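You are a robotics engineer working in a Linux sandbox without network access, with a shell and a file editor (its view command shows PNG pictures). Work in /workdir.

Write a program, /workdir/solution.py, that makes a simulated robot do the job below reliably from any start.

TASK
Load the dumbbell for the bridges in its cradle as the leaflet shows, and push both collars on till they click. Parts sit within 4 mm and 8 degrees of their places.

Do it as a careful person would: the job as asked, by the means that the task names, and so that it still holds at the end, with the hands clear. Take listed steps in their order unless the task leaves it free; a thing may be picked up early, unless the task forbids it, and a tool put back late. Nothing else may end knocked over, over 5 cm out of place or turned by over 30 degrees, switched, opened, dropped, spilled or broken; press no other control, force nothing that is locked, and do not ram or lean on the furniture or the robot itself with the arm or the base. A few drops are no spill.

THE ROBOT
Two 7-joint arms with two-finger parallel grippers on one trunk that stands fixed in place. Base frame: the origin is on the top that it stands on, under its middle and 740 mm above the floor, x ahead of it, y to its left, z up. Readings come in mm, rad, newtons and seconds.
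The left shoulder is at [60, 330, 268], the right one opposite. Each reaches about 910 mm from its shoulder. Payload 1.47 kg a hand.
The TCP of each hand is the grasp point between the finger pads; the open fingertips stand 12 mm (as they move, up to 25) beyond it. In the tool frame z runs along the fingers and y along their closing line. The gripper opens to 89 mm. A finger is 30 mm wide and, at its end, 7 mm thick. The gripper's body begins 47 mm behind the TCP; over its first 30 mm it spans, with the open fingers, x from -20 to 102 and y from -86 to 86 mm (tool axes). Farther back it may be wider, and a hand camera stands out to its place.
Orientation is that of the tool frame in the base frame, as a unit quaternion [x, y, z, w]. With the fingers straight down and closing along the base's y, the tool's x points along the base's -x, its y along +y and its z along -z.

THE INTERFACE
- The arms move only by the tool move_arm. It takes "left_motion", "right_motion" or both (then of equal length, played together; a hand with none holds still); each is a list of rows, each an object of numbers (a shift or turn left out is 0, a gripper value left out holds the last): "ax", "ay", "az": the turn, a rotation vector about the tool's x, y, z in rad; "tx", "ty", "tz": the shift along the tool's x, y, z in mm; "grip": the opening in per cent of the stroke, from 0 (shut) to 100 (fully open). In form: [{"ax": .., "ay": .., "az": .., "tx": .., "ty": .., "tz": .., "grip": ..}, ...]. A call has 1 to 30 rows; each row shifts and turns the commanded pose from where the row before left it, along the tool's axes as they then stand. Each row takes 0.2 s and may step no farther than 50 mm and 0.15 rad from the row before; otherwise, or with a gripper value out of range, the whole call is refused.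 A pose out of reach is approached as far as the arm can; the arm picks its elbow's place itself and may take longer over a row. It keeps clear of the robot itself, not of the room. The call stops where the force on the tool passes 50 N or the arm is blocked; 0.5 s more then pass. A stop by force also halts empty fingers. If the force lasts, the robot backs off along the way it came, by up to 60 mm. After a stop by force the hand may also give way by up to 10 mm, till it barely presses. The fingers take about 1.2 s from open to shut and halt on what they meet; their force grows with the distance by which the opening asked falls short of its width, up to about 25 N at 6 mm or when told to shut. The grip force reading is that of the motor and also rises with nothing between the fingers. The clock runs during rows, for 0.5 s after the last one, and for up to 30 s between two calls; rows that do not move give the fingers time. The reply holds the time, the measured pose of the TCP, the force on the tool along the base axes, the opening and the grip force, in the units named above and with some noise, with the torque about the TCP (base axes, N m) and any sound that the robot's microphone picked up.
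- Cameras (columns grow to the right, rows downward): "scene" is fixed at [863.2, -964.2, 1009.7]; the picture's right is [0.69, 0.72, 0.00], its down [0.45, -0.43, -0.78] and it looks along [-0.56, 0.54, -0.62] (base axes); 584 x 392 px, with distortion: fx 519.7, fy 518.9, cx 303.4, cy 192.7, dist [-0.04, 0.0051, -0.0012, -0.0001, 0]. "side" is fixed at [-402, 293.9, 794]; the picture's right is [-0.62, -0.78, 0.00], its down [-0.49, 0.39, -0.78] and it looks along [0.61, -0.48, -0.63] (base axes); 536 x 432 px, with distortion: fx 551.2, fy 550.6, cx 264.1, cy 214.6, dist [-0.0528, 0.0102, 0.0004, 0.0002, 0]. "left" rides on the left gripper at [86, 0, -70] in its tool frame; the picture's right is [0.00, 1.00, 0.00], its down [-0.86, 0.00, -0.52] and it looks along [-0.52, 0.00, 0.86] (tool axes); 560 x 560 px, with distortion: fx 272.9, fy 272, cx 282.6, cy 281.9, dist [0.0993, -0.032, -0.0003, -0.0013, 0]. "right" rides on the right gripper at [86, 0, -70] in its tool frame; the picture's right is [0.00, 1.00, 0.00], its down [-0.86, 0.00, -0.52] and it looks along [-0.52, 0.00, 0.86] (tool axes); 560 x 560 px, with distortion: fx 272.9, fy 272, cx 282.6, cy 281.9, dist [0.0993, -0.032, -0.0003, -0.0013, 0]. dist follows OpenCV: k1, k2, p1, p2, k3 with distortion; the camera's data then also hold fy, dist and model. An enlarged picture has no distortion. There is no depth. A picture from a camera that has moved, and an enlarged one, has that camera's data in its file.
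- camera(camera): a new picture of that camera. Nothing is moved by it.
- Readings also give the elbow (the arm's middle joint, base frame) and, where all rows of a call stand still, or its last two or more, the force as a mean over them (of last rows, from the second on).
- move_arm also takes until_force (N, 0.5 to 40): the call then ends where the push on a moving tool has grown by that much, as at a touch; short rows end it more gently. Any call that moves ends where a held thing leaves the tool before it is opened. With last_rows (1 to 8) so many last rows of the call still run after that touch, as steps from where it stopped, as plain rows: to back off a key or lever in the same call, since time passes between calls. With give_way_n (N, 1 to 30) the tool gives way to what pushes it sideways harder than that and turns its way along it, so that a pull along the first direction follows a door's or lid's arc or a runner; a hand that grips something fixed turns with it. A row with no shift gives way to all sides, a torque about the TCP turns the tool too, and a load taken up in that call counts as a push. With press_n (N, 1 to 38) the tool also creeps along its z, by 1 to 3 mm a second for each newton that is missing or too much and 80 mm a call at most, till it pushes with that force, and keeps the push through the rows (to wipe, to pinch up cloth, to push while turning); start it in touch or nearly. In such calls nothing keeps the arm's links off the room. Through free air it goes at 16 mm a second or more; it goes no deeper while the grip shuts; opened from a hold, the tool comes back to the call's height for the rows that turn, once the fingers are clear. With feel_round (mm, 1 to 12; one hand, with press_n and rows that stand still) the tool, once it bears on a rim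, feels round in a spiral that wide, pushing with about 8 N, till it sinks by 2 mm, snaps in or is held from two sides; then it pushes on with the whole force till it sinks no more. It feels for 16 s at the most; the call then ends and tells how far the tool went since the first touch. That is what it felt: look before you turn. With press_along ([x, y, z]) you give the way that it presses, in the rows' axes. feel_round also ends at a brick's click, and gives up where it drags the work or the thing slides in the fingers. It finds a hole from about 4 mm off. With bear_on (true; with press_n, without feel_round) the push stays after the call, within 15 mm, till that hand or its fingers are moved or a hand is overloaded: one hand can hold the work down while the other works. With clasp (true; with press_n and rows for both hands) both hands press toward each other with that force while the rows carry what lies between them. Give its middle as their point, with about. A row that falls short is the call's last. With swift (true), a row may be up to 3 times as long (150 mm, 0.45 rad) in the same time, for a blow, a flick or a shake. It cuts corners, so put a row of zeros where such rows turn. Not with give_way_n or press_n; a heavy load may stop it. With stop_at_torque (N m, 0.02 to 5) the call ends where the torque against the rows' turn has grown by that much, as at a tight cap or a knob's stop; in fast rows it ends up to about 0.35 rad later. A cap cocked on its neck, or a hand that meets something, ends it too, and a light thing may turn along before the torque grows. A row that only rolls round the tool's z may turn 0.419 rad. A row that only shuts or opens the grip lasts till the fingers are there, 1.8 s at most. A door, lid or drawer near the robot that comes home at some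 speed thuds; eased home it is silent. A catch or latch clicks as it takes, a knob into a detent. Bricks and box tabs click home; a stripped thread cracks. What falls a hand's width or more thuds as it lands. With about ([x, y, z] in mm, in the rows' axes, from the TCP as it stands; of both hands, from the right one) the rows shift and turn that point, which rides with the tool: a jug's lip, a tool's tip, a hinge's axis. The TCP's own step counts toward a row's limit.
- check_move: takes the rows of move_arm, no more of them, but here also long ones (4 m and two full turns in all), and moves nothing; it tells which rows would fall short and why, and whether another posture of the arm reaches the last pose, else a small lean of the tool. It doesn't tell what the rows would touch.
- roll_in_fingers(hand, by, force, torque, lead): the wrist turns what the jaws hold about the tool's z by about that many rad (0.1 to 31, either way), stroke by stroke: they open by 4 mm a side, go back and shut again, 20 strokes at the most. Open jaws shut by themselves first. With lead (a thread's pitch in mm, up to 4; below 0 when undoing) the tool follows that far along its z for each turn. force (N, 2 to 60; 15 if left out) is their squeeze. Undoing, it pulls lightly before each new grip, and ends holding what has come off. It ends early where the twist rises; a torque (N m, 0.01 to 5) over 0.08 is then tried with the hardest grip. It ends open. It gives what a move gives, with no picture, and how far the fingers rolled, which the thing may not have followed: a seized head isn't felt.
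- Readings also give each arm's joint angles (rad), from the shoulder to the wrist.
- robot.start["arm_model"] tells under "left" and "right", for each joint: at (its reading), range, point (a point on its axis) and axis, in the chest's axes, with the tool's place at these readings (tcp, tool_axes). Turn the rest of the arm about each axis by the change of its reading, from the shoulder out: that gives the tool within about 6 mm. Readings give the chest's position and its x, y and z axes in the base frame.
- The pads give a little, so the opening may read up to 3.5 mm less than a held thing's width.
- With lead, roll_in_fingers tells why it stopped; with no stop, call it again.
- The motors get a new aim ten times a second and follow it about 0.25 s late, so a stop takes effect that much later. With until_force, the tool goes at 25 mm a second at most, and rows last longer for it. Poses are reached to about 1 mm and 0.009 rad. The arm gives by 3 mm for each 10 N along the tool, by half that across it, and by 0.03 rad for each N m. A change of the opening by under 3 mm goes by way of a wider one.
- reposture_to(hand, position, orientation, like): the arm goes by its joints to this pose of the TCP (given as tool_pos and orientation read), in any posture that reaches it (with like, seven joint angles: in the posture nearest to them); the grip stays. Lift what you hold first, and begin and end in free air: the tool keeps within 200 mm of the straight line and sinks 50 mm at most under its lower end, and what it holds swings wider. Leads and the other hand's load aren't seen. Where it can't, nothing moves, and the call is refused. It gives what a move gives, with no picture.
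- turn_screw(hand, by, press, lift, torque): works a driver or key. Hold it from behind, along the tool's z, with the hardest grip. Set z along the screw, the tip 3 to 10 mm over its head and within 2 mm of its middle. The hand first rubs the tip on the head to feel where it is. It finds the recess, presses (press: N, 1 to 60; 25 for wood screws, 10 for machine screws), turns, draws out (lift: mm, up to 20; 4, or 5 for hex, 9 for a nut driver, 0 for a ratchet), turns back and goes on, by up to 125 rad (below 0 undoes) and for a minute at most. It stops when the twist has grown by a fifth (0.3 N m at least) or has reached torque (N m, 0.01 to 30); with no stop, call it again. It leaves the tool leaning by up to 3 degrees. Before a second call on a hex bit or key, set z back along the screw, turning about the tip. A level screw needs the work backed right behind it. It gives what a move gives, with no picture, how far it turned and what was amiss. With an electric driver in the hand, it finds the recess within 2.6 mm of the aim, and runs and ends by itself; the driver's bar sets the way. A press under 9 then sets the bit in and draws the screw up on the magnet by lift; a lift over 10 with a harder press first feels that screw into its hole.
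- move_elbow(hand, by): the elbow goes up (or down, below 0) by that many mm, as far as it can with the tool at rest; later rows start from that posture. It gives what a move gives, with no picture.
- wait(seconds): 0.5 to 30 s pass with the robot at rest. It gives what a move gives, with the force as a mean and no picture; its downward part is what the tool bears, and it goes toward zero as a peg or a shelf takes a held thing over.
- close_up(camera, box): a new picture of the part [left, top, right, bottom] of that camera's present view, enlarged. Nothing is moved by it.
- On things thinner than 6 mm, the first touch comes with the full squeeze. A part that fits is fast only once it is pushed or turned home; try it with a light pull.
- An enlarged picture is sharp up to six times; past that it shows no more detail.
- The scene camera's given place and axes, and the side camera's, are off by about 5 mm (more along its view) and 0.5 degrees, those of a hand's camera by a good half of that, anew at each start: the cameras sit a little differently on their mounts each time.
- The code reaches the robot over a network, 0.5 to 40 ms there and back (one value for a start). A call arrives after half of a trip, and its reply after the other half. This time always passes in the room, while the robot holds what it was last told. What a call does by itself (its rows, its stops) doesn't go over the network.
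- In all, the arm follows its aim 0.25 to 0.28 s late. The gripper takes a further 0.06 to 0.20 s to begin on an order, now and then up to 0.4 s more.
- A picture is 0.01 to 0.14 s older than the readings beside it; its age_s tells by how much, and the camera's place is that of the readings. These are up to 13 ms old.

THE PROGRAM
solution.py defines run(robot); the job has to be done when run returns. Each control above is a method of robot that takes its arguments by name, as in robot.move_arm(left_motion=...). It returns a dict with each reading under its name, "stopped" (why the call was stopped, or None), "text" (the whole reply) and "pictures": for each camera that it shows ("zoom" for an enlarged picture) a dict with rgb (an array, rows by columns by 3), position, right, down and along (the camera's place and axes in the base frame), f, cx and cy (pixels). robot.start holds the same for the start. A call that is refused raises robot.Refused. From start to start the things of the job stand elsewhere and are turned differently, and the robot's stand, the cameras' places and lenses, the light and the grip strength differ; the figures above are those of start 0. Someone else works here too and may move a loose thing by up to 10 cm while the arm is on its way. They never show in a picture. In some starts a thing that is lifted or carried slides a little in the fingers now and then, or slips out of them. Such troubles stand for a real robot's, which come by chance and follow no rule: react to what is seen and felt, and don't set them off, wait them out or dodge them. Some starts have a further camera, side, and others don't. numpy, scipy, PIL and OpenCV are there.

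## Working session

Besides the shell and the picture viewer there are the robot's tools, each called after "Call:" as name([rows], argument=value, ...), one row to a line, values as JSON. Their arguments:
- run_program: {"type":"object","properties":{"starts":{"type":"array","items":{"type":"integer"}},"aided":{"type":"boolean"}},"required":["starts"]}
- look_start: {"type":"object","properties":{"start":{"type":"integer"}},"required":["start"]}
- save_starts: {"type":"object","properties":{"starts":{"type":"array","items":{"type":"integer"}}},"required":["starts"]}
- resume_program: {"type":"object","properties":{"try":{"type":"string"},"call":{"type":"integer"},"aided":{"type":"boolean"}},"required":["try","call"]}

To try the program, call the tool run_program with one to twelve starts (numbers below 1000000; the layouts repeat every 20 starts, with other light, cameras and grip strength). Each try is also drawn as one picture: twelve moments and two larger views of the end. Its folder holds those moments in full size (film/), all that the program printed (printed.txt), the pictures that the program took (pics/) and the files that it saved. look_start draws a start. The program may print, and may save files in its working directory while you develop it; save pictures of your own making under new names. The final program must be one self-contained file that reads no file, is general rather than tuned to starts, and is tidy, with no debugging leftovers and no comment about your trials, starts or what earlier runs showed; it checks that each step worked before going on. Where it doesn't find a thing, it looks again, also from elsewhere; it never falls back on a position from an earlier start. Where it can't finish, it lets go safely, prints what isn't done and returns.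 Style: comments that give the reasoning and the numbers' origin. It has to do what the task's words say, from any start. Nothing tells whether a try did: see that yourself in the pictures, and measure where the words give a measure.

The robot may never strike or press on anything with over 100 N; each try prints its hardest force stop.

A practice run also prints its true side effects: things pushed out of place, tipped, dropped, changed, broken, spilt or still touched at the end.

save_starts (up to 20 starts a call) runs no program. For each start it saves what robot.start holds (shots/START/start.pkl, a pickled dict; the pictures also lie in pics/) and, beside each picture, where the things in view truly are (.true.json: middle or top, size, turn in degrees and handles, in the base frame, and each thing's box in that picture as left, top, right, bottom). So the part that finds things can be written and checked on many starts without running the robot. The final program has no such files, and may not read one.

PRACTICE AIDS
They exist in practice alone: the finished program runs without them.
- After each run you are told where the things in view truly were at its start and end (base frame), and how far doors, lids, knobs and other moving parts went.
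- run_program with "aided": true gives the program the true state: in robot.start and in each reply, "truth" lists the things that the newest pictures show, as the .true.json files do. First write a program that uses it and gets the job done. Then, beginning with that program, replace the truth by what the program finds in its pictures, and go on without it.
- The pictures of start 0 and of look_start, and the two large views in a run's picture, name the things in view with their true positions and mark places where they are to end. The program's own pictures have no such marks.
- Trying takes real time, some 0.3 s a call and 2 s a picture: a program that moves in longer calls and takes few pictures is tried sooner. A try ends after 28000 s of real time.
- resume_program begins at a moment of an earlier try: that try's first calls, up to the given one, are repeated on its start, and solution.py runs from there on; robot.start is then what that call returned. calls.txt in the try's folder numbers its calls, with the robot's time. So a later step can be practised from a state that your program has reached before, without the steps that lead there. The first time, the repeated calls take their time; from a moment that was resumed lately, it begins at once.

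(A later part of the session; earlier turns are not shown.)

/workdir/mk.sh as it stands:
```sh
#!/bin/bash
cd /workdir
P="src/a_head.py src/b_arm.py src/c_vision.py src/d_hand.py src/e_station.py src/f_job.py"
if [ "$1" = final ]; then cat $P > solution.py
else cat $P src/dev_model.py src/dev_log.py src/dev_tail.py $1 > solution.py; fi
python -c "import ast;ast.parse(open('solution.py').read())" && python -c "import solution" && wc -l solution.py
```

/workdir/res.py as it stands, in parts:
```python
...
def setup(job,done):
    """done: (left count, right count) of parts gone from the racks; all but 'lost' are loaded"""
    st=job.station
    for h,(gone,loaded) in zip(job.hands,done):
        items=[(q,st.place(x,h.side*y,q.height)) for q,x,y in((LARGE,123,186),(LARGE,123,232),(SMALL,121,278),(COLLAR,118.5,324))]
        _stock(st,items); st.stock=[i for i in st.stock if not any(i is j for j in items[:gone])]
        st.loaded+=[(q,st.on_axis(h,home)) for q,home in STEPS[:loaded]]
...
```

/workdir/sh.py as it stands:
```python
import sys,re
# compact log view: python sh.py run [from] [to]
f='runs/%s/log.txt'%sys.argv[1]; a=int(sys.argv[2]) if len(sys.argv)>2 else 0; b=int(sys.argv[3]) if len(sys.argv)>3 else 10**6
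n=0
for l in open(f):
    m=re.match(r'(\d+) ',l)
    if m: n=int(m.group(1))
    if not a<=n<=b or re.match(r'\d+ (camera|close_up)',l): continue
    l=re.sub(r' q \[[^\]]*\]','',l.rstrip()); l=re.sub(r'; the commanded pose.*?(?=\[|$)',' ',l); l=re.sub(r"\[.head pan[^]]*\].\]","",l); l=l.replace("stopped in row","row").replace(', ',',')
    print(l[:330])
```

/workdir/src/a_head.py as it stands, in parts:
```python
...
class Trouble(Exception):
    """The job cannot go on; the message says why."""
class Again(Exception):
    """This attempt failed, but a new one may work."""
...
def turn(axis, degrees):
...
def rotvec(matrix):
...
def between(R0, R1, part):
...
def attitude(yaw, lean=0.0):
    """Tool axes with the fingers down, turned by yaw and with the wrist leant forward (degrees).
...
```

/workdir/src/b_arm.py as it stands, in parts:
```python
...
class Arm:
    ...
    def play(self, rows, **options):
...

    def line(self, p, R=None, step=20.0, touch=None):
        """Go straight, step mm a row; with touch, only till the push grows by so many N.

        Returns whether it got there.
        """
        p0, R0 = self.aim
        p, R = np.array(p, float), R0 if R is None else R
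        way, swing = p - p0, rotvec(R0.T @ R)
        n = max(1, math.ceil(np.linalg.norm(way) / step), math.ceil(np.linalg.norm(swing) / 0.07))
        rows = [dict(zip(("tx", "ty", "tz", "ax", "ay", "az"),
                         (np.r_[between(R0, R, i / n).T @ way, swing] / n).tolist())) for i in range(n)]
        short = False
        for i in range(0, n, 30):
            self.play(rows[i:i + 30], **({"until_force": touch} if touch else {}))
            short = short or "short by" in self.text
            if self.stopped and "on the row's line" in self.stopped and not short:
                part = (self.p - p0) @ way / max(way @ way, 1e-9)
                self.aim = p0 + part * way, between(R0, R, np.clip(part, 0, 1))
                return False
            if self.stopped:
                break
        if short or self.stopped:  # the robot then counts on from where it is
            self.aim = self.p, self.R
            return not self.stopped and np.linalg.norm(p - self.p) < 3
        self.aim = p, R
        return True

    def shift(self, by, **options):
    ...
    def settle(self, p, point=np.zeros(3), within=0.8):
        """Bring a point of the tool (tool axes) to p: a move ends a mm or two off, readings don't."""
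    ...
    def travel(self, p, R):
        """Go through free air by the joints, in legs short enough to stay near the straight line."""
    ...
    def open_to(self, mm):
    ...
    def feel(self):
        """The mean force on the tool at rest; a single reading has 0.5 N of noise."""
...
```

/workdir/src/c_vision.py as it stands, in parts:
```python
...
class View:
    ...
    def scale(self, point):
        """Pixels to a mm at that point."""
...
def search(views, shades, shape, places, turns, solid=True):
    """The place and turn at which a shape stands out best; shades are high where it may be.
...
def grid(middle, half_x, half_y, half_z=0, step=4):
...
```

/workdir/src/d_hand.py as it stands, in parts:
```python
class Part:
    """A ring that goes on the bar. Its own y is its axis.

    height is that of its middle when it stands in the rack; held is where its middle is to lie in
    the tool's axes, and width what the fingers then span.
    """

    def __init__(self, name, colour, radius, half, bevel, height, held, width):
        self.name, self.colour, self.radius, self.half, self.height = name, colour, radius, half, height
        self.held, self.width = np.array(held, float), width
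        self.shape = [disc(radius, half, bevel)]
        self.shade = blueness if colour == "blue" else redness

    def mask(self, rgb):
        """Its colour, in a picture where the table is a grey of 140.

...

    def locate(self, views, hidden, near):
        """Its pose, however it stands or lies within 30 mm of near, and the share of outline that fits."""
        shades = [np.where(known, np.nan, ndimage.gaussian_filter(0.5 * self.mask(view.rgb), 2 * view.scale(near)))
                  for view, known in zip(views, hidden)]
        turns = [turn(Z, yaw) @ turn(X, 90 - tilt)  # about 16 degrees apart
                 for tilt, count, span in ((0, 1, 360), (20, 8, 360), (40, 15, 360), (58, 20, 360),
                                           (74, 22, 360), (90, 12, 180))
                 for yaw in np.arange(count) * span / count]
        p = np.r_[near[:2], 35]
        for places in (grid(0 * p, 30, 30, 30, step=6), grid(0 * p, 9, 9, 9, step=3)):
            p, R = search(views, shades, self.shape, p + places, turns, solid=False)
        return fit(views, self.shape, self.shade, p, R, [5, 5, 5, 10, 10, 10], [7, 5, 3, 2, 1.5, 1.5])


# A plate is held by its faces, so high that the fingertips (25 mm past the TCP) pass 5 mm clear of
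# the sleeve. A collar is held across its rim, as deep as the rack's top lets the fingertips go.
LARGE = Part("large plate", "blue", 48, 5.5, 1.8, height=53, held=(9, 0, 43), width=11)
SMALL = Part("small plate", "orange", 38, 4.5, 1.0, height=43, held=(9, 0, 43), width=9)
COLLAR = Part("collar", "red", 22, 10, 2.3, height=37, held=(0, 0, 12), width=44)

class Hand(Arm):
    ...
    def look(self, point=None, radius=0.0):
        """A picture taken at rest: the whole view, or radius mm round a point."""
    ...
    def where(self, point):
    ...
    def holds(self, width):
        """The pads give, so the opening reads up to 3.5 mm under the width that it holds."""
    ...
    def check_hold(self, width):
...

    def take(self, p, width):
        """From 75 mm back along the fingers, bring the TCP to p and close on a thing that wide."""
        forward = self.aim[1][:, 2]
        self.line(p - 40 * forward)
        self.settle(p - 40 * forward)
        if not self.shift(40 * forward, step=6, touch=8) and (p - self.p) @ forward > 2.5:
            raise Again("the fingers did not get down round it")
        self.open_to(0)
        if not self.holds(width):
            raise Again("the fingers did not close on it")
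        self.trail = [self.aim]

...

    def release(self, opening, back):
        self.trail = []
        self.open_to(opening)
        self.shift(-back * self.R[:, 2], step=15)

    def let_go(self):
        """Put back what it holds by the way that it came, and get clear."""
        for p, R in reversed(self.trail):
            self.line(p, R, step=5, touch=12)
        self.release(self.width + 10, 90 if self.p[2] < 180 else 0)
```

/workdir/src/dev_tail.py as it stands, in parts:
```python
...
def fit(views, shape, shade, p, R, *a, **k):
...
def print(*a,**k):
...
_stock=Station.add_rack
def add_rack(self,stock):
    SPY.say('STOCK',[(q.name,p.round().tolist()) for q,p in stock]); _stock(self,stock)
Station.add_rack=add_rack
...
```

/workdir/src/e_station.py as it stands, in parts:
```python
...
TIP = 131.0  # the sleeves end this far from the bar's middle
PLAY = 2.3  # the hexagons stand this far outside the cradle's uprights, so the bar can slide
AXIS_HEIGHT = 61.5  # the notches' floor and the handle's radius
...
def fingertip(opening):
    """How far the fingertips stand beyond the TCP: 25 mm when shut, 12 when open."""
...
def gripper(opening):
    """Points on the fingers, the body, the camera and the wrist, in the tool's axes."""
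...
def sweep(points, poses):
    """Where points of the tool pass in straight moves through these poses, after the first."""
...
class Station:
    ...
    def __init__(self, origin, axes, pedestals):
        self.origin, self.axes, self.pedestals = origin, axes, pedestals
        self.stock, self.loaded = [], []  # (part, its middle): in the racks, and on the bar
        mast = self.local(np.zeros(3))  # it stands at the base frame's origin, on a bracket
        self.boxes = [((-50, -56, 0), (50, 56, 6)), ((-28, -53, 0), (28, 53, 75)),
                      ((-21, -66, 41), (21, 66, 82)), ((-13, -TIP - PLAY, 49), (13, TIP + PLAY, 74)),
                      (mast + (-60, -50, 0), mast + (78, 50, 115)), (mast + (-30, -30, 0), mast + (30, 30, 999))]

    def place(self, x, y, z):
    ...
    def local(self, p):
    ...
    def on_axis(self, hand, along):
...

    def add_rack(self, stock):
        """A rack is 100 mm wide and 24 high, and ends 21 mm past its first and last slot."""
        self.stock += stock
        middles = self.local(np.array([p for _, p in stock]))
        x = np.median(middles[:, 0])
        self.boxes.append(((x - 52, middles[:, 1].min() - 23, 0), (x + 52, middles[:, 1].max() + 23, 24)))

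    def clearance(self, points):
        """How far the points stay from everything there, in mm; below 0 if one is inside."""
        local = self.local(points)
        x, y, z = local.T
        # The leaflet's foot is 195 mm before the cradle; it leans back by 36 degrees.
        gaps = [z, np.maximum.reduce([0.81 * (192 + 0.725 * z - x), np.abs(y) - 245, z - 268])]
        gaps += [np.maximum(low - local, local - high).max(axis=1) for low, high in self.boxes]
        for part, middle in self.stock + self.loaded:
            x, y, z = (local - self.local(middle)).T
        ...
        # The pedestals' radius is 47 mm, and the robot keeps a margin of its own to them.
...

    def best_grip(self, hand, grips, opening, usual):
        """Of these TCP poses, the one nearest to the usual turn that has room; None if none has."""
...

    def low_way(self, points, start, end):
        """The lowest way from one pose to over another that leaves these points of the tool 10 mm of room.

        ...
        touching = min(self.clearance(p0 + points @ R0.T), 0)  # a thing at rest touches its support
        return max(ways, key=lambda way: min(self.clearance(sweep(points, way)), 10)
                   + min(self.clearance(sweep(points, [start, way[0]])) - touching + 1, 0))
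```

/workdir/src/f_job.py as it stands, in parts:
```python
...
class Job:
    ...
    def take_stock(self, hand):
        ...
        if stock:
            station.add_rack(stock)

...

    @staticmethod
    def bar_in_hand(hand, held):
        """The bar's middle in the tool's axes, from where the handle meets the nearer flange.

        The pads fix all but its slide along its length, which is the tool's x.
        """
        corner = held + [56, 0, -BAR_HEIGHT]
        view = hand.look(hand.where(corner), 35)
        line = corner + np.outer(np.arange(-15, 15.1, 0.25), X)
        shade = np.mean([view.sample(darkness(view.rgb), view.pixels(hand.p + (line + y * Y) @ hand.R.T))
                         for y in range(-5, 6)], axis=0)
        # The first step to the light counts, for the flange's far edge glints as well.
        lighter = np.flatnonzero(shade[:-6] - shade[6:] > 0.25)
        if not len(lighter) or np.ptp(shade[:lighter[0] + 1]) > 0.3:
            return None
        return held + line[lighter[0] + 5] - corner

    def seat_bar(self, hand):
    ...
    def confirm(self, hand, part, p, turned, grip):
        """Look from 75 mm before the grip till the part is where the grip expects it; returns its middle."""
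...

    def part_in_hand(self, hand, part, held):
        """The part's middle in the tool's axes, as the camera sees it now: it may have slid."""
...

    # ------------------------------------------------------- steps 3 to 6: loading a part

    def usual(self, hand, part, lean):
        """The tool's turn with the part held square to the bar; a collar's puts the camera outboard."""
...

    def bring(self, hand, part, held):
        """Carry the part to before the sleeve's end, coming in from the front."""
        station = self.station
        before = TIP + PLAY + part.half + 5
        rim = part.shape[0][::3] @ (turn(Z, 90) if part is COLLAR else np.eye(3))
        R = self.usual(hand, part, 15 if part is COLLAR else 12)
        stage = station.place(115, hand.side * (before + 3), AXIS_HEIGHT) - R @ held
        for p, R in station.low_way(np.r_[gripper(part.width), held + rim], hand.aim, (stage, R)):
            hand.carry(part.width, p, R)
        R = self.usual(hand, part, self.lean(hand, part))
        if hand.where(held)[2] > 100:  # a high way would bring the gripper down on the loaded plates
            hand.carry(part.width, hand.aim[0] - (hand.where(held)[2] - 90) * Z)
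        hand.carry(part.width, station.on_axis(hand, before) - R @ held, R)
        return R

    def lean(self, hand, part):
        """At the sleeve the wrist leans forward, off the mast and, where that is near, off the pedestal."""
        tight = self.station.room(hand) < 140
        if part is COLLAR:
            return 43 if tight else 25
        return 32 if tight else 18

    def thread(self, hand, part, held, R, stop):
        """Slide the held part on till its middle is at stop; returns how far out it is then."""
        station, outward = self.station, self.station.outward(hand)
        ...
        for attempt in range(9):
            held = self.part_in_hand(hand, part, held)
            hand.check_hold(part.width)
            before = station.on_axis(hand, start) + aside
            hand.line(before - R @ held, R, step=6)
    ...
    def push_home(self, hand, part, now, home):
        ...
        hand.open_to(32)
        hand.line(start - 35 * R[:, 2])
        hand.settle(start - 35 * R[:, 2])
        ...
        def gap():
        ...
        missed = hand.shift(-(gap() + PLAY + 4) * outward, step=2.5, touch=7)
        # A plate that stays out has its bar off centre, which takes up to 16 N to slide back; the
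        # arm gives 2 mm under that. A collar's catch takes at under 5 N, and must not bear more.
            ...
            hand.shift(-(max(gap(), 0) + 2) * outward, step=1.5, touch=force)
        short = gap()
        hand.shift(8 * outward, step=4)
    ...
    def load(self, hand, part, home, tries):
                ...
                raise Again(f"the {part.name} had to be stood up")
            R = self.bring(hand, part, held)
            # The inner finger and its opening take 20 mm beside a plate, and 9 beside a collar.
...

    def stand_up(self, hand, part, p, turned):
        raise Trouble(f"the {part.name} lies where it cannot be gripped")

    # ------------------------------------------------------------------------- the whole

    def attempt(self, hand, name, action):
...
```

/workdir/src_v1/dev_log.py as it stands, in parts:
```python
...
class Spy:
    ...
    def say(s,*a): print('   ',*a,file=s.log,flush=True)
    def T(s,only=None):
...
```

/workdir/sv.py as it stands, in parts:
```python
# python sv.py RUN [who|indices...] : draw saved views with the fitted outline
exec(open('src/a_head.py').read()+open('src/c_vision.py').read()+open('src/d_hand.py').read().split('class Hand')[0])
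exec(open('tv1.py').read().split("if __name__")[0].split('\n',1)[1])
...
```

```bash
cd /workdir && python sh.py 020_start14 | cut -c1-200
```

```text
      changed [('large',244,71,69,-96,65),('leaflet',671,0,133,90,0)]
1 129s move l [243.7,90.0,108.6] F [-0.6,-0.1,-5.7] M [0.08,0.03,0.01] w 10.6 W370
      changed [('large',245,71,45,-96,65)]
2 131s move l [244.5,89.6,84.3] F [0.2,-0.3,-3.4] M [0.1,-0.03,0.0] w 10.6 W365 row 11 (left hand): UNTIL 
      changed [('large',245,82,38,-95,49)]
3 133s move l [244.2,90.3,84.0] F [0.2,0.8,-0.6] M [0.0,0.0,-0.01] w 59.5 W366
      changed [('large',248,92,8,-96,1)]
4 134s move l [249.8,99.1,102.7] F [0.7,-0.5,-0.5] M [-0.01,0.0,-0.07] w 59.5 W371
      changed [('large',248,92,6,-96,0)]
5 135s move l [248.6,100.6,193.4] F [-0.2,0.9,0.1] M [0.01,0.02,0.0] w 59.5 W386
    TRUTH [([248.0,92.0,6.0],-96.0,0)]
7 137s repo l [274.6,173.9,225.9] F [-0.3,-1.5,-0.4] M [0.05,-0.01,0.02] w 59.5 W338
8 138s repo l [299.8,249.6,260.5] F [-0.5,0.2,0.2] M [0.01,0.0,0.01] w 59.5 W335
9 139s wait l [299.7,249.5,260.3] F [-0.7,0.8,0.8] M [-0.01,0.02,0.01] w 59.5 W335
11 141s repo l [281.1,158.5,230.5] F [0.3,-0.9,0.6] M [0.01,0.03,-0.02] w 59.5 W351
      changed [('leaflet',671,0,133,90,0)]
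12 142s repo l [262.8,68.2,200.3] F [0.3,0.2,-0.9] M [0.02,0.04,0.0] w 59.5 W350
13 144s wait l [262.8,68.0,200.0] F [0.5,-0.7,0.2] M [0.02,-0.04,0.01] w 59.5 W350
15 146s repo l [297.8,103.0,200.2] F [-0.5,-0.7,0.3] M [-0.03,0.0,0.03] w 59.5 W356
16 147s wait l [297.7,102.9,200.2] F [-0.2,1.1,0.9] M [0.05,-0.03,0.01] w 59.5 W356
18 150s repo l [263.3,138.5,199.7] F [0.4,-0.1,-0.3] M [0.0,-0.01,0.01] w 59.5 W342
19 151s wait l [262.9,138.4,199.8] F [-0.1,0.0,0.1] M [0.0,0.02,-0.01] w 59.5 W342
    FIT locate v3 [247.34  91.14   6.37] moved [-0.93 -0.03  1.37] axis [-0.04 -0.01  1.  ] share 0.85 [('large',[248.0,92.0,6.0],-96.0,0)]
21 160s move l [262.9,138.4,199.9] F [0.3,0.0,0.7] M [-0.03,-0.04,0.05] w 88.4 W342
      changed [('leaflet',671,0,133,90,0)]
22 162s repo l [277.5,121.9,102.2] F [0.4,-0.1,-1.1] M [0.01,-0.04,0.01] w 88.4 W360
23 163s move l [276.9,121.8,35.9] F [-2.9,1.8,11.4] M [0.54,0.34,0.04] w 89.1 W344
24 164s move l [276.6,121.8,35.3] F [-6.1,2.5,15.5] M [0.72,0.43,0.11] w 89.1 W343
25 164s move l [277.0,121.6,35.1] F [-6.7,2.3,19.7] M [0.92,0.55,0.17] w 89.1 W344
26 165s move l [276.9,122.1,34.6] F [-9.1,4.5,27.0] M [1.24,0.73,0.24] w 89.7 W344
27 166s move l [276.3,122.7,34.6] F [-1.6,0.9,3.7] M [0.18,0.11,0.03] w 88.9 W344 row 2 (left hand): UNTIL 
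    table at tcp z 34.6
28 167s move l [276.7,122.6,39.2] F [1.6,-0.1,-0.2] M [0.0,-0.02,-0.03] w 88.4 W343
29 168s move l [276.8,122.6,39.4] F [-0.3,-0.3,0.0] M [-0.01,-0.01,-0.02] w 88.4 W343
30 169s move l [269.4,117.3,39.7] F [-0.2,0.1,-0.2] M [0.01,-0.01,-0.01] w 88.4 W341
31 171s move l [269.5,117.0,39.7] F [-0.4,-0.5,0.5] M [-0.02,0.01,0.01] w 0.0 W341
32 172s wait l [269.5,117.0,39.7] F [-1.0,-1.1,0.2] M [-0.01,0.01,0.01] w 0.0 W341
    width 0.0 [-1.  -1.1  0.2]
    TRUTH [([248.0,92.0,6.0],-96.0,0)]
34 174s wait l [269.5,117.0,39.7] F [0.0,0.3,-0.3] M [-0.02,0.0,0.01] w 0.0 W341
36 175s move l [267.5,114.7,57.8] F [0.2,-1.0,-0.7] M [0.0,-0.01,-0.01] w 0.0 W343
37 177s wait l [267.6,114.4,57.9] F [-0.5,0.2,-0.1] M [-0.03,0.01,-0.01] w 0.0 W343
    15 [-0.5  0.2 -0.1]
    TRUTH [([248.0,92.0,6.0],-96.0,0)]
    PRINT calls 38 maxW 387
```

```bash
cd /workdir && head -12 runs/020_start14/calls.txt | cut -c1-80; sed -n 83,95p runs/020_start14/calls.txt; cat > tmp/b1.py <<'EOF'
def tr(spy,name):
    spy.camera(camera='scene'); 
    spy.say('TRUTH',[(t['centre'],t['yaw'],t['tilt']) for t in spy.truth if name in t['name'] and abs(t['centre'][1])<170])
def body(job,spy):
    setup(job,[(1,0),(0,0)]); h=job.left; st=job.station
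    p=np.array([247.6,91.6,5.5])
    R=attitude(90); away=-R[:,0]*[1,1,0]   # the plate's middle lies away from the camera
    h.open_to(89)
    def tcp(d,z): return np.r_[p[:2],0]-away*(d+15)+Z*(z+12.5)
    h.travel(tcp(28,90),R); h.line(tcp(28,20)); h.settle(tcp(28,20))
    h.shift(-25*Z,step=2,touch=3); spy.say('table at tcp z',h.p[2]); z0=h.p[2]
    h.shift(5.5*Z); h.settle(np.r_[h.p[:2],z0+5.5])
    h.line(np.r_[tcp(20.5,0)[:2],h.aim[0][2]],step=2,touch=4)
    h.open_to(0); spy.say('width',h.width,h.feel()); tr(spy,'large')
    h.look(p,80)
    L=48+21
    g0=h.aim[0].copy()
    for th in range(15,91,15):
        t=math.radians(th)
        h.line(g0+away*L*(1-math.cos(t))+Z*L*math.sin(t),step=4); spy.say(th,h.feel()); tr(spy,'large')
        if h.width<70: return
    h.shift(8*Z,step=2); h.feel(); tr(spy,'large'); h.look(h.where([-15,0,32]),80)
    h.shift(-20*Z,step=2,touch=3); h.feel(); tr(spy,'large')
    h.open_to(89); h.shift(60*Z,step=5); tr(spy,'large')
EOF
python res.py 019_start14 tmp/b1.py
```

```text
1 1.6 s move_arm
2 3.3 s move_arm
3 6.1 s reposture_to
4 8.7 s reposture_to
5 11.6 s reposture_to
6 14.3 s reposture_to
7 15.6 s wait
8 15.7 s close_up
9 19.2 s move_arm
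10 21.4 s reposture_to
11 23.0 s reposture_to
12 24.3 s wait
83 125.3 s move_arm
84 126.3 s wait
85 126.3 s camera
86 126.4 s camera
87 128.6 s move_arm
88 131.4 s move_arm
89 132.9 s move_arm
90 133.8 s move_arm
91 135.3 s move_arm
92 135.3 s camera
93 136.7 s reposture_to
94 137.8 s reposture_to
95 139.1 s wait
1097 solution.py
[124.5621963920853, -0.0387418208147442, 0.0]
```

Call:
resume_program(try="020_start14", call=91, aided=true)

```text
start 14: the program ran to its end; ended at 154 s after 19 calls; force stops 1, the hardest at 50 N; side effects: none; picture: runs/021_start14/film.png
truly, at the start (base frame, mm): dumbbell bar middle [248.0, -20.0, 20.0], turned -170.0 degrees; large weight plate middle [248.0, 186.0, 53.0], turned 180.0 degrees; large weight plate middle [248.0, 232.0, 53.0], turned 180.0 degrees; small weight plate middle [247.0, 278.0, 43.0], turned 180.0 degrees; large weight plate middle [248.0, -186.0, 53.0], turned 180.0 degrees; large weight plate middle [247.0, -232.0, 53.0], turned 180.0 degrees; small weight plate middle [243.0, -278.0, 43.0], turned 0.0 degrees; lock collar middle [243.0, 324.0, 37.0], turned 180.0 degrees; lock collar middle [243.0, -324.0, 37.0], turned 0.0 degrees; leaflet middle [412.0, -23.0, 133.0], turned -91.0 degrees; leaflet middle [671.0, 0.0, 133.0], turned 90.0 degrees
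truly, at the end (base frame, mm): dumbbell bar middle [125.0, 0.0, 62.0], turned 180.0 degrees; large weight plate middle [248.0, 103.0, 5.0], turned -101.0 degrees; large weight plate middle [248.0, 232.0, 53.0], turned 180.0 degrees; small weight plate middle [247.0, 278.0, 43.0], turned 180.0 degrees; large weight plate middle [248.0, -186.0, 53.0], turned 180.0 degrees; large weight plate middle [247.0, -232.0, 53.0], turned 180.0 degrees; small weight plate middle [243.0, -278.0, 43.0], turned 0.0 degrees; lock collar middle [243.0, 324.0, 37.0], turned 180.0 degrees; lock collar middle [243.0, -324.0, 37.0], turned 0.0 degrees; leaflet middle [412.0, -23.0, 133.0], turned -91.0 degrees; leaflet middle [671.0, 0.0, 133.0], turned 90.0 degrees
calls 16 maxW 387
```

```bash
cd /workdir && python sh.py 021_start14 | cut -c1-200 | grep -v changed
```

```text
1 138s move l [248.8,100.2,193.1] F [0.2,-0.5,0.0] M [0.03,0.02,0.0] w 88.2 W386
2 139s repo l [248.2,74.4,147.6] F [1.0,-0.4,-0.1] M [-0.03,0.0,0.03] w 88.2 W356
3 141s repo l [247.1,48.5,102.0] F [0.8,0.0,0.1] M [-0.02,0.02,0.0] w 88.2 W372
4 142s move l [246.3,48.2,32.1] F [0.4,-0.6,0.3] M [0.0,-0.01,0.04] w 88.2 W332
5 143s move l [248.1,48.6,33.0] F [-0.1,-0.5,0.5] M [-0.01,0.01,0.0] w 88.2 W333
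6 146s move l [248.5,48.8,12.4] F [0.7,-0.7,1.1] M [-0.02,0.01,0.02] w 88.6 W322 row 13 (left hand): UNTIL 
    table at tcp z 12.4
7 146s move l [248.4,49.3,18.2] F [-0.6,0.1,0.4] M [0.05,0.03,-0.01] w 88.3 W326
8 148s move l [248.0,56.4,18.8] F [-0.3,-0.1,-0.4] M [-0.02,0.02,0.0] w 88.3 W329
9 149s move l [248.1,55.4,19.9] F [-0.8,-1.9,2.4] M [0.04,0.2,0.11] w 82.0 W330
10 151s wait l [248.2,55.5,19.9] F [-0.8,-3.2,2.0] M [0.02,-0.24,0.0] w 81.6 W330
    width 82.0 [-0.8 -3.2  2. ]
    TRUTH [([248.0,95.0,6.0],-100.0,0)]
12 152s wait l [248.2,55.6,20.0] F [0.1,-1.9,2.9] M [0.0,0.08,-0.01] w 81.0 W330
14 153s move l [249.4,54.7,35.5] F [1.3,-0.2,5.4] M [0.17,0.0,-0.04] w 36.0 W338 row 4 (left hand): the held thing left the tool 
15 154s wait l [248.1,54.5,35.4] F [-0.3,0.8,-0.9] M [-0.01,-0.04,0.0] w 0.4 W337 stopped (left hand): the force on the tool passed its limit at 50 N (the readings are from after the stop); th ['stops
    15 [-0.3  0.8 -0.9]
    TRUTH [([248.0,103.0,5.0],-101.0,0)]
    PRINT calls 16 maxW 387
```

```bash
cd /workdir && python - <<'EOF'
s=open('tmp/b1.py').read()
s=s.replace("h.shift(5.5*Z); h.settle(np.r_[h.p[:2],z0+5.5])","h.shift(2*Z); h.settle(np.r_[h.p[:2],z0+2])")
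s=s.replace("tcp(20.5,0)[:2],h.aim[0][2]],step=2,touch=4)","tcp(15,0)[:2],h.aim[0][2]],step=1.5,touch=4); tr(spy,'large')")
s=s.replace("h.open_to(0)","h.play([{'grip':88}])")
s=s.replace("range(15,91,15)","(5,10,20,30,45,60,75,90)").replace("step=4); spy","step=2); spy")
open('tmp/b1.py','w').write(s)
EOF
python res.py 019_start14 tmp/b1.py
```

```text
1097 solution.py
[124.5621963920853, -0.0387418208147442, 0.0]
```

Call:
resume_program(try="020_start14", call=91, aided=true)

```text
start 14: the program ran to its end; ended at 193 s after 52 calls; force stops 0; side effects: none; picture: runs/022_start14/film.png
truly, at the start (base frame, mm): dumbbell bar middle [248.0, -20.0, 20.0], turned -170.0 degrees; large weight plate middle [248.0, 186.0, 53.0], turned 180.0 degrees; large weight plate middle [248.0, 232.0, 53.0], turned 180.0 degrees; small weight plate middle [247.0, 278.0, 43.0], turned 180.0 degrees; large weight plate middle [248.0, -186.0, 53.0], turned 180.0 degrees; large weight plate middle [247.0, -232.0, 53.0], turned 180.0 degrees; small weight plate middle [243.0, -278.0, 43.0], turned 0.0 degrees; lock collar middle [243.0, 324.0, 37.0], turned 180.0 degrees; lock collar middle [243.0, -324.0, 37.0], turned 0.0 degrees; leaflet middle [412.0, -23.0, 133.0], turned -91.0 degrees; leaflet middle [671.0, 0.0, 133.0], turned 90.0 degrees
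truly, at the end (base frame, mm): dumbbell bar middle [125.0, 0.0, 62.0], turned 180.0 degrees; large weight plate middle [246.0, 111.0, 6.0], turned -102.0 degrees; large weight plate middle [248.0, 232.0, 53.0], turned 180.0 degrees; small weight plate middle [247.0, 278.0, 43.0], turned 180.0 degrees; large weight plate middle [248.0, -186.0, 53.0], turned 180.0 degrees; large weight plate middle [247.0, -232.0, 53.0], turned 180.0 degrees; small weight plate middle [243.0, -278.0, 43.0], turned 0.0 degrees; lock collar middle [243.0, 324.0, 37.0], turned 180.0 degrees; lock collar middle [243.0, -324.0, 37.0], turned 0.0 degrees; leaflet middle [412.0, -23.0, 133.0], turned -91.0 degrees
calls 49 maxW 444
```

```bash
cd /workdir && python sh.py 022_start14 6 | cut -c1-200 | grep -v "changed\|wait"; python sv.py 022_start14 0 1
```

```text
6 146s move l [248.8,48.3,12.4] F [1.2,-0.5,1.3] M [-0.02,0.04,0.02] w 88.6 W323 row 13 (left hand): UNTIL 
    table at tcp z 12.4
7 147s move l [247.8,49.3,14.5] F [-0.7,0.2,0.1] M [0.04,0.02,-0.01] w 88.3 W324
8 149s move l [247.6,60.6,14.5] F [-0.2,-0.7,0.6] M [-0.02,-0.03,0.01] w 88.7 W329
    TRUTH [([248.0,92.0,6.0],-96.0,0)]
10 150s move l [247.3,60.8,15.0] F [-0.4,-1.4,-0.5] M [-0.01,0.08,0.08] w 86.7 W330
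    width 86.7 [-1.6 -1.6  4.4]
    TRUTH [([247.0,94.0,6.0],-98.0,0)]
15 155s move l [247.3,62.0,20.1] F [0.8,0.1,-3.5] M [-0.02,-0.02,-0.05] w 84.0 W333
    5 [ 0.3 -0.4 -2.9]
    TRUTH [([247.0,99.0,8.0],-101.0,3)]
18 158s move l [246.9,62.2,26.1] F [-0.1,0.1,-3.4] M [-0.05,-0.01,-0.03] w 82.4 W337
    10 [ 0.6 -0.8 -3.2]
    TRUTH [([247.0,100.0,11.0],-101.0,7)]
21 161s move l [247.7,64.4,39.9] F [-0.3,-0.1,-2.9] M [-0.01,0.01,0.05] w 80.2 W345
    20 [-0.3 -0.5 -2.6]
    TRUTH [([248.0,104.0,18.0],-101.0,17)]
24 164s move l [247.3,68.7,48.7] F [-0.5,0.0,-1.0] M [-0.04,-0.03,0.01] w 88.9 W353 row 7 (left hand): the held thing left the tool 
    30 [-0.2  0.2  0. ]
    TRUTH [([246.0,111.0,6.0],-102.0,0)]
27 168s move l [246.6,81.9,63.8] F [-0.1,0.0,-0.6] M [-0.05,0.01,0.04] w 78.8 W371
    45 [ 0.4 -0.5  0.8]
    TRUTH [([246.0,111.0,6.0],-102.0,0)]
30 172s move l [247.3,95.7,75.1] F [0.6,0.0,-0.2] M [-0.01,0.01,-0.03] w 78.8 W387
    60 [-0.5 -0.7  0.8]
    TRUTH [([246.0,111.0,6.0],-102.0,0)]
33 176s move l [247.2,112.5,80.7] F [0.5,0.6,-0.1] M [0.0,-0.02,0.02] w 78.8 W402
    75 [-0.5 -0.8  0. ]
    TRUTH [([246.0,111.0,6.0],-102.0,0)]
36 180s move l [246.7,130.8,84.1] F [0.1,-0.4,-0.2] M [0.0,-0.01,0.01] w 78.8 W417
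    90 [-0.5  0.5  0.4]
    TRUTH [([246.0,111.0,6.0],-102.0,0)]
39 182s move l [247.3,131.1,92.6] F [0.6,-0.6,-0.5] M [-0.01,0.01,0.01] w 78.8 W423
    TRUTH [([246.0,111.0,6.0],-102.0,0)]
44 188s move l [246.8,131.2,71.8] F [-0.6,0.1,-0.7] M [-0.03,0.01,-0.01] w 78.3 W409
    TRUTH [([246.0,111.0,6.0],-102.0,0)]
47 190s move l [247.0,131.1,72.0] F [0.0,-0.5,-0.2] M [0.02,-0.03,-0.02] w 88.5 W409
48 193s move l [246.6,131.1,131.6] F [0.0,0.1,-0.4] M [-0.01,0.03,-0.01] w 88.5 W444
    TRUTH [([246.0,111.0,6.0],-102.0,0)]
    PRINT calls 49 maxW 444
```

```bash
cd /workdir && cat > tmp/b1.py <<'EOF'
def tr(spy,name):
    spy.camera(camera='scene'); 
    t=[t for t in spy.truth if name in t['name'] and abs(t['centre'][1])<170]
    spy.say('TRUTH',[(t['centre'],t['yaw'],t['tilt']) for t in t]); return t[0]
def rows_for(h,pts):
    rows=[]; p0=h.aim[0]
    for p in pts:
        rows.append(dict(zip(('tx','ty','tz'),(h.aim[1].T@(p-p0)).tolist()))); p0=p
    h.aim=p0,h.aim[1]; return rows
def body(job,spy):
    setup(job,[(1,0),(0,0)]); h=job.left; st=job.station
    p=np.array([247.6,91.6,5.5])
    R=attitude(90); away=-R[:,0]*[1,1,0]   # the plate's middle lies away from the camera
    h.open_to(89)
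    def tcp(d,z): return np.r_[p[:2],0]-away*(d+15)+Z*(z+12.5)
    h.travel(tcp(28,90),R); h.line(tcp(28,20)); h.settle(tcp(28,20))
    h.line(tcp(28,5),step=4,touch=5); h.settle(tcp(28,5),within=0.5)
    h.line(h.aim[0]+away*11,step=1.5,touch=4); tr(spy,'large')
    L=48+20
    g0=h.aim[0].copy()
    pts=[g0+away*L*(1-math.cos(t))+Z*(L+6)*math.sin(t) for t in np.radians(np.arange(10,91,10))]
    h.play([{'grip':0}]+rows_for(h,pts)); tr(spy,'large')
    h.feel(); tr(spy,'large')
    h.shift(-20*Z,step=4,touch=3); tr(spy,'large')
    h.open_to(89); h.feel(); tr(spy,'large'); h.shift(60*Z,step=5); tr(spy,'large')
EOF
python res.py 019_start14 tmp/b1.py
```

```text
1098 solution.py
[124.5621963920853, -0.0387418208147442, 0.0]
```

Call:
resume_program(try="020_start14", call=91, aided=true)

```text
start 14: the program ran to its end; ended at 158 s after 23 calls; force stops 0; side effects: none; picture: runs/023_start14/film.png
truly, at the start (base frame, mm): dumbbell bar middle [248.0, -20.0, 20.0], turned -170.0 degrees; large weight plate middle [248.0, 186.0, 53.0], turned 180.0 degrees; large weight plate middle [248.0, 232.0, 53.0], turned 180.0 degrees; small weight plate middle [247.0, 278.0, 43.0], turned 180.0 degrees; large weight plate middle [248.0, -186.0, 53.0], turned 180.0 degrees; large weight plate middle [247.0, -232.0, 53.0], turned 180.0 degrees; small weight plate middle [243.0, -278.0, 43.0], turned 0.0 degrees; lock collar middle [243.0, 324.0, 37.0], turned 180.0 degrees; lock collar middle [243.0, -324.0, 37.0], turned 0.0 degrees; leaflet middle [412.0, -23.0, 133.0], turned -91.0 degrees; leaflet middle [671.0, 0.0, 133.0], turned 90.0 degrees
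truly, at the end (base frame, mm): dumbbell bar middle [125.0, 0.0, 62.0], turned 180.0 degrees; large weight plate middle [247.0, 106.0, 6.0], turned -105.0 degrees; large weight plate middle [248.0, 232.0, 53.0], turned 180.0 degrees; small weight plate middle [247.0, 278.0, 43.0], turned 180.0 degrees; large weight plate middle [248.0, -186.0, 53.0], turned 180.0 degrees; large weight plate middle [247.0, -232.0, 53.0], turned 180.0 degrees; small weight plate middle [243.0, -278.0, 43.0], turned 0.0 degrees; lock collar middle [243.0, 324.0, 37.0], turned 180.0 degrees; lock collar middle [243.0, -324.0, 37.0], turned 0.0 degrees; leaflet middle [412.0, -23.0, 133.0], turned -91.0 degrees; leaflet middle [671.0, 0.0, 133.0], turned 90.0 degrees
calls 20 maxW 387
```

```bash
cd /workdir && python sh.py 023_start14 6 | cut -c1-200 | grep -v "changed"
```

```text
6 144s move l [246.9,49.1,17.2] F [-0.5,0.3,0.1] M [0.02,-0.03,0.01] w 88.2 W325
7 145s move l [247.5,48.9,17.2] F [0.4,-0.6,0.4] M [0.04,-0.03,0.01] w 88.2 W325
8 147s move l [247.4,59.0,18.3] F [0.9,-0.7,-0.1] M [0.0,0.0,-0.05] w 88.8 W331
    TRUTH [([248.0,92.0,6.0],-96.0,0)]
10 149s move l [248.2,62.6,43.9] F [-0.4,0.0,0.4] M [0.05,-0.06,0.0] w 28.1 W347 row 5 (left hand): the held thing left the tool 
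    TRUTH [([247.0,106.0,6.0],-105.0,0)]
12 150s wait l [247.7,63.4,43.2] F [-0.1,0.8,-0.7] M [-0.04,0.03,0.01] w 0.1 W347
    TRUTH [([247.0,106.0,6.0],-105.0,0)]
14 151s move l [248.0,63.1,35.3] F [0.6,-0.2,0.9] M [0.06,0.01,0.01] w 0.1 W342 row 4 (left hand): UNTIL 
    TRUTH [([247.0,106.0,5.0],-105.0,0)]
16 153s move l [247.4,63.4,34.9] F [-0.1,0.5,-0.7] M [-0.01,0.02,-0.04] w 88.9 W341
17 155s wait l [247.4,63.4,34.9] F [0.2,0.3,0.7] M [-0.03,-0.04,0.0] w 88.9 W341
    TRUTH [([247.0,106.0,6.0],-105.0,0)]
19 158s move l [247.9,63.9,95.6] F [0.3,-0.1,0.4] M [-0.01,0.03,-0.04] w 88.9 W378
    TRUTH [([247.0,106.0,6.0],-105.0,0)]
    PRINT calls 20 maxW 387
```

```bash
cd /workdir && python - <<'EOF'
def sub(path, a, b):
    s=open(path).read(); assert s.count(a)==1,(path,a,s.count(a)); open(path,'w').write(s.replace(a,b))
def cut(path,a,b,new):
    s=open(path).read(); i=s.index(a); j=s.index(b,i); open(path,'w').write(s[:i]+new+s[j:])
# ---- arm
sub('src/b_arm.py','''    def line(self, p, R=None, step=20.0, touch=None):
        """Go straight, step mm a row; with touch, only till the push grows by so many N.

        Returns whether it got there.
        """''','''    def line(self, p, R=None, step=20.0, touch=None, press=None):
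        """Go straight, step mm a row; returns whether it got there.

        With touch it goes only till the push grows by so many N; with press it bears down so hard.
        """''')
sub('src/b_arm.py','''        short = False
        for i in range(0, n, 30):
            self.play(rows[i:i + 30], **({"until_force": touch} if touch else {}))
''','''        options = {"until_force": touch} if touch else {}
        if press:
            options = {"press_n": press, "press_along": (-R0[2]).tolist()}
        short = False
        for i in range(0, n, 30):
            self.play(rows[i:i + 30], **options)
''')
sub('src/b_arm.py','if short or self.stopped:  #','if short or press or self.stopped:  #')
# ---- hand
cut('src/d_hand.py','    def locate(self','# A plate is held','''    def patch(self, view, near):
        """Its colour as a shade for a search, blurred by 2 mm to bridge the search's steps."""
        return ndimage.gaussian_filter(0.5 * self.mask(view.rgb), 2 * view.scale(near))

    def locate(self, views, hidden, near):
        """Its pose, however it stands or lies within 30 mm of near, and the share of outline that fits."""
        shades = [np.where(known, np.nan, self.patch(view, near)) for view, known in zip(views, hidden)]
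        turns = [turn(Z, yaw) @ turn(X, 90 - tilt)  # about 16 degrees apart
                 for tilt, count, span in ((0, 1, 360), (20, 8, 360), (40, 15, 360), (58, 20, 360),
                                           (74, 22, 360), (90, 12, 180))
                 for yaw in np.arange(count) * span / count]
        p = np.r_[near[:2], 35]
        for half, step in ((30, 6), (9, 3)):
            p, R = search(views, shades, self.shape, grid(p, half, half, half, step), turns, solid=False)
        return fit(views, self.shape, self.shade, p, R, [5, 5, 5, 10, 10, 10], [7, 5, 3, 2, 1.5, 1.5])

    def depth(self, held):
        """How far the fingertips reach onto it: past a plate's rim, or past a collar's widest."""
        return fingertip(self.width) - held[2] + (0 if self.across else self.radius)


''')
sub('src/d_hand.py','''    the tool's axes, and width what the fingers then span.
    """

    def __init__(self, name, colour, radius, half, bevel, height, held, width):''','''    the tool's axes, with the fingers on its faces or across its rim.
    """

    def __init__(self, name, colour, radius, half, bevel, height, held, across):''')
sub('src/d_hand.py','''        self.held, self.width = np.array(held, float), width
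''','''        self.held, self.across = np.array(held, float), across
        self.width = 2 * (radius if across else half)
        self.turn = turn(Z, 90 if across else 0)  # its own axes in the tool's
''')
sub('src/d_hand.py','width=11','across=False'); sub('src/d_hand.py','width=9','across=False'); sub('src/d_hand.py','held=(0, 0, 12), width=44','held=(0, 0, 12.5), across=True')
cut('src/d_hand.py','    def take(self','    def release','''    def reach_in(self, p, back=40):
        """Come along the fingers to p, the last part gently."""
        forward = self.aim[1][:, 2]
        self.line(p - back * forward)
        self.settle(p - back * forward)
        if not self.shift(back * forward, step=6, touch=8) and (p - self.p) @ forward > 4:
            raise Again("the fingers met something on their way in")

    def take(self, p, width):
        """Bring the TCP to p and close on a thing that wide."""
        self.reach_in(p)
        self.trail = [(self.p, self.aim[1])]
        self.open_to(0)
        if not self.holds(width):
            self.trail = []
            raise Again("the fingers did not close on it")

    def carry(self, width, p, R=None):
        arrived = self.line(p, R, step=5, touch=20)  # well over the weight that comes on in lifting
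        self.check_hold(width)
        if not arrived and np.linalg.norm(p - self.p) > 10:
            raise Again("the way was blocked")
        self.trail.append((self.p, self.aim[1]))

''')
sub('src/d_hand.py','''        for p, R in reversed(self.trail):
            self.line(p, R, step=5, touch=12)
''','''        for p, R in reversed(self.trail):
            if self.line(self.aim[0] + p - self.p, R, step=5, touch=8):
                self.settle(p)
''')
# ---- station
sub('src/e_station.py','''        self.stock, self.loaded = [], []  # (part, its middle): in the racks, and on the bar
''','''        self.stock, self.loaded = [], []  # (part, its middle): in the racks, and on the bar
        self.rack_ends = {}  # for each side, the x of the rack's middle and how far out it begins
''')
cut('src/e_station.py','    def add_rack','    def clearance','''    def add_rack(self, side, stock):
        """A rack is 100 mm wide and 24 high, and ends 21 mm past its first and last slot."""
        self.stock += stock
        x, y, _ = self.local(np.array([p for _, p in stock])).T
        self.boxes.append(((np.median(x) - 52, y.min() - 23, 0), (np.median(x) + 52, y.max() + 23, 24)))
        self.rack_ends[side] = np.median(x), np.abs(y).min() - 21

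''')
cut('src/e_station.py','    def best_grip','    def low_way','''    def best_grip(self, hand, grips, opening, usual, onward=()):
        """Of these TCP poses, the one nearest to the usual turn that has room; None if none has.

        onward are shifts from the grip, for which there must be room too.
        """
        def cost(grip):
            p, R = grip
            poses = [(p - 80 * R[:, 2], R), grip] + [(p + shift, R) for shift in onward]
            room = self.clearance(sweep(gripper(opening), poses))
            # With its wrist (250 mm behind the TCP) within 205 mm of the pedestal's axis, the arm
            # folds into itself; and the last joint's travel ends where the camera points back.
            cramped = 205 - np.linalg.norm((p - 250 * R[:, 2] - hand.linkage.shoulder)[:2])
            if room < -2 or cramped > 25 or min(R[0, 0], between(R, usual, 0.5)[0, 0]) < -0.5:
                return np.inf
            return math.degrees(np.linalg.norm(rotvec(usual.T @ R))) + 3 * max(cramped, 0) + 12 * max(2 - room, 0)

        costs = [cost(grip) for grip in grips]
        return grips[np.argmin(costs)] if np.isfinite(min(costs)) else None

''')
sub('src/e_station.py','tool 10 mm of room','tool 14 mm of room'); sub('src/e_station.py','way)), 10)','way)), 14)')
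# ---- job
sub('src/f_job.py','station.add_rack(stock)','station.add_rack(hand.side, stock)')
cut('src/f_job.py','    def part_in_hand','    # ------------------------------------------------------- steps 3 to 6: loading','''    @staticmethod
    def part_in_hand(hand, part, held):
        """The part's middle in the tool's axes, as the camera sees it now: it may have slid."""
        view = hand.look(hand.where(held), part.radius + 26)
        hand.check_hold(part.width)
        p, R = hand.where(held), hand.R @ part.turn
        places = p + grid(4 * Z, 12, 0, 14, step=2) @ hand.R.T
        seen, _ = search([view], [part.patch(view, p)], part.shape, places, [R], solid=False)
        fits = [fit([view], part.shape, part.shade, guess, R, [6, 6, 6, 0, 0, 0], [7, 5, 3, 1.5, 1.5])
                for guess in (p, seen)]
        seen, _, share = max(fits, key=lambda found: found[2])
        # The fingers hide some of it, so a small change is more likely an error than a slide.
        if share < 0.45 or np.linalg.norm(seen - p) < 2:
            return held
        return hand.R.T @ (seen - hand.p) * [1, 0, 1]

''')
cut('src/f_job.py','    def bring(self','    def lean(self','''    def bring(self, hand, part, held):
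        """Carry the part to before the sleeve's end, from the front; returns how it is held, and the turn."""
        station = self.station
        # A collar's fingers stand out past its face, and have to pass the sleeve's end too.
        before = TIP + PLAY + (17 if part.across else part.half + 5)
        R = self.usual(hand, part, 15 if part.across else 12)
        stage = station.place(115, hand.side * (before + 2), AXIS_HEIGHT) - R @ held
        points = np.r_[gripper(part.width), held + part.shape[0][::3] @ part.turn]
        lifted, (stage, R) = station.low_way(points, hand.aim, (stage, R))
        hand.carry(part.width, *lifted)
        gripped, held = held, self.part_in_hand(hand, part, held)
        if part.depth(held) < 0.6 * part.depth(part.held):
            raise Again("it slid down to the fingertips")
        sunk = max((hand.R @ (gripped - held))[2], 0)
        if sunk > 1:
            hand.carry(part.width, hand.aim[0] + sunk * Z)
        hand.carry(part.width, stage + sunk * Z, R)
        if hand.where(held)[2] > 100:  # from high up the gripper would come down on the loaded plates
            hand.carry(part.width, hand.aim[0] - (hand.where(held)[2] - 90) * Z)
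        R = self.usual(hand, part, self.lean(hand, part))
        hand.carry(part.width, station.on_axis(hand, before) - R @ held, R)
        return held, R

''')
sub('src/f_job.py','''            held = self.part_in_hand(hand, part, held)
            hand.check_hold(part.width)
            before''','''            held = self.part_in_hand(hand, part, held)
            before''')
sub('src/f_job.py','R = self.bring(hand, part, held)','held, R = self.bring(hand, part, held)')
cut('src/f_job.py','        hand.line(start - 35','        def gap','''        hand.reach_in(start)

''')
cut('src/f_job.py','        # A plate that stays out','        short = gap()','''        # Where a plate stays out, the bar is off centre; that slides back at 10 to 16 N. The arm gives
        # some 5 mm under such a push, hence the small steps. A collar's catch takes at under 5 N.
        for _ in range(12):
            if missed or (hand.clicked if part is COLLAR else gap() < 0.9) or hand.force @ outward > 24:
                break
            hand.shift(-1.2 * outward)
''')
cut('src/f_job.py','    def stand_up','    # ------------------------------------------------------------------------- the whole','''    # ------------------------------------------------ a part that slipped out and fell over

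    def stand_up(self, hand, part, p, turned):
        if part is LARGE:  # it is wider than the jaws open
            self.tip_up(hand, part, self.drag(hand, part, p))
        else:
            self.turn_up(hand, part, p, turned)

    def turn_up(self, hand, part, p, turned):
        """Take it across its rim, turn it by a right angle and stand it on the table.

        The camera must not come within 60 degrees of pointing down, so the hand begins with the
        wrist leant 25 degrees toward the camera, and ends leant 65 degrees away from it.
        """
        station, width = self.station, 2 * part.radius
        up = turned[:, 1] * np.sign(turned[2, 1])
        level = Rotation.align_vectors([up], [Z])[0].as_matrix()
        corner = np.array([15, 0, fingertip(width)])  # the fingers' lowest; it goes 1.5 mm over the support
        grips = []
        for yaw in range(0, 360, 15):
            flat = level @ attitude(yaw)
            R = flat @ turn(Y, -25)
            grips.append((p + flat @ [3, 0, part.half - 1.5] - R @ corner, R))
        flat = station.pose(180 + 90 * hand.side)
        grip = station.best_grip(hand, grips, width + 12, flat @ turn(Y, -25))
        if grip is None:
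            raise Trouble(f"the {part.name} lies where the fingers have no room")
        hand.open_to(width + 12)
        offset = grip[0] - p
        p = self.confirm(hand, part, p, turned, grip)
        hand.take(p + offset, width)
        held = hand.R.T @ (p - hand.p) * [1, 0, 1]
        points = np.r_[gripper(width), (p + part.shape[0][::3] @ turned.T - hand.p) @ hand.R]
        spot, R = station.place(120, hand.side * 90, part.radius + 14), flat @ turn(Y, -25)
        for pose in station.low_way(points, hand.aim, (spot - R @ held, R)):
            hand.carry(width, *pose)
        R = flat @ turn(Y, 65)
        hand.carry(width, spot - R @ held, R)
        hand.shift(-22 * Z, step=3, touch=3)
        hand.check_hold(width)
        hand.open_to(width + 6)
        hand.feel()  # between the fingers it comes to rest
        hand.release(width + 10, 40)
        hand.shift(120 * Z)

    def drag(self, hand, part, p):
        """With a corner of the fingers in its hole, slide it to before the rack's inner end; returns its place."""
        station = self.station
        if hand.side not in station.rack_ends:
            raise Trouble(f"there is no rack to tip the {part.name} up against")
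        x, end = station.rack_ends[hand.side]
        x0, y0, _ = station.local(p)
        y1 = np.clip(y0, part.radius + 8 - end, end - part.radius - 8)
        way = [station.place(*at, p[2]) for at in ((x0, y1), (x, y1), (x, hand.side * (end - part.radius - 14)))]
        opening, grips = 8, []  # so spread, the corner wedges in the hole 2 mm above the table
        for yaw in range(0, 360, 15):
            for lean in (40, -25):
                R = attitude(yaw) @ turn(Y, lean)
                grips.append((p + Z - R @ [-15 * np.sign(lean), 0, fingertip(opening)], R))
        grip = station.best_grip(hand, grips, opening, station.pose(180), [q - p for q in way])
        if grip is None:
            raise Trouble(f"the {part.name} lies where the fingers have no room")
        hand.open_to(opening)
        hand.travel(grip[0] - 75 * grip[1][:, 2], grip[1])
        hand.reach_in(grip[0])
        hand.shift(-8 * Z, step=2, touch=3)
        for q in way:
            to = np.r_[(q + grip[0] - p)[:2], hand.aim[0][2]]
            if np.linalg.norm(to - hand.aim[0]) > 5:
                hand.line(to, step=3, press=4)
        hand.shift(130 * Z)
        return np.r_[way[-1][:2], part.half]

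    def tip_up(self, hand, part, p):
        """Press the flat plate against the rack's end, and swing its near edge up till it stands there."""
        outward = self.station.outward(hand)
        R = self.station.pose(180 - 90 * hand.side)
        opening = 30  # two fingers apart keep it from rolling aside
        start = np.r_[(p - (part.radius + 15 + 12) * outward)[:2], fingertip(opening) + 2]
        hand.open_to(opening)
        hand.travel(start + 110 * Z, R)
        hand.reach_in(start)
        hand.settle(start)
        if hand.shift(45 * outward, step=3, touch=10):
            raise Again(f"the {part.name} is not at the rack")
        # The arc round the far edge is 5 mm too tight: the arm's give makes that a push of 12 N,
        # and its friction lifts the edge. The plate's thickness keeps the arc 7 mm off the wall.
        span = part.radius + math.sqrt(part.radius ** 2 - (opening / 2) ** 2)
        foot = hand.aim[0] + span * outward
        for angle in np.radians([0, 10, 20, 30, 45, 60, 75, 90]):
            hand.line(foot - ((span - 5) * math.cos(angle) + 7 * math.sin(angle)) * outward
                      + (span - 5) * math.sin(angle) * Z, step=4)
        hand.shift(-20 * outward + 10 * Z, step=5)

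''')
sub('src/dev_tail.py','def add_rack(self,stock)','def add_rack(self,side,stock)'); sub('src/dev_tail.py','_stock(self,stock)','_stock(self,side,stock)')
sub('res.py','_stock(st,items)','_stock(st,h.side,items)')
EOF
python - <<'EOF'
import sys; sys.path.insert(0,'/workdir')
exec(open('/workdir/src/a_head.py').read())
print((attitude(180)@turn(Y,-25)).round(2)); print((attitude(90)@turn(Y,65)).round(2))
EOF
cat > tmp/b1.py <<'EOF'
def body(job,spy):
    setup(job,[(1,0),(0,0)]); h=job.left
    job.missing.append('x'); job.attempt(h,'x',lambda t: job.load(h,LARGE,70,1))
EOF
python res.py 019_start14 tmp/b1.py
```

```text
[[ 0.91 -0.   -0.42]
 [-0.   -1.    0.  ]
 [-0.42  0.   -0.91]]
[[-0.   -1.   -0.  ]
 [-0.42  0.   -0.91]
 [ 0.91  0.   -0.42]]
1199 solution.py
[124.5621963920853, -0.0387418208147442, 0.0]
```

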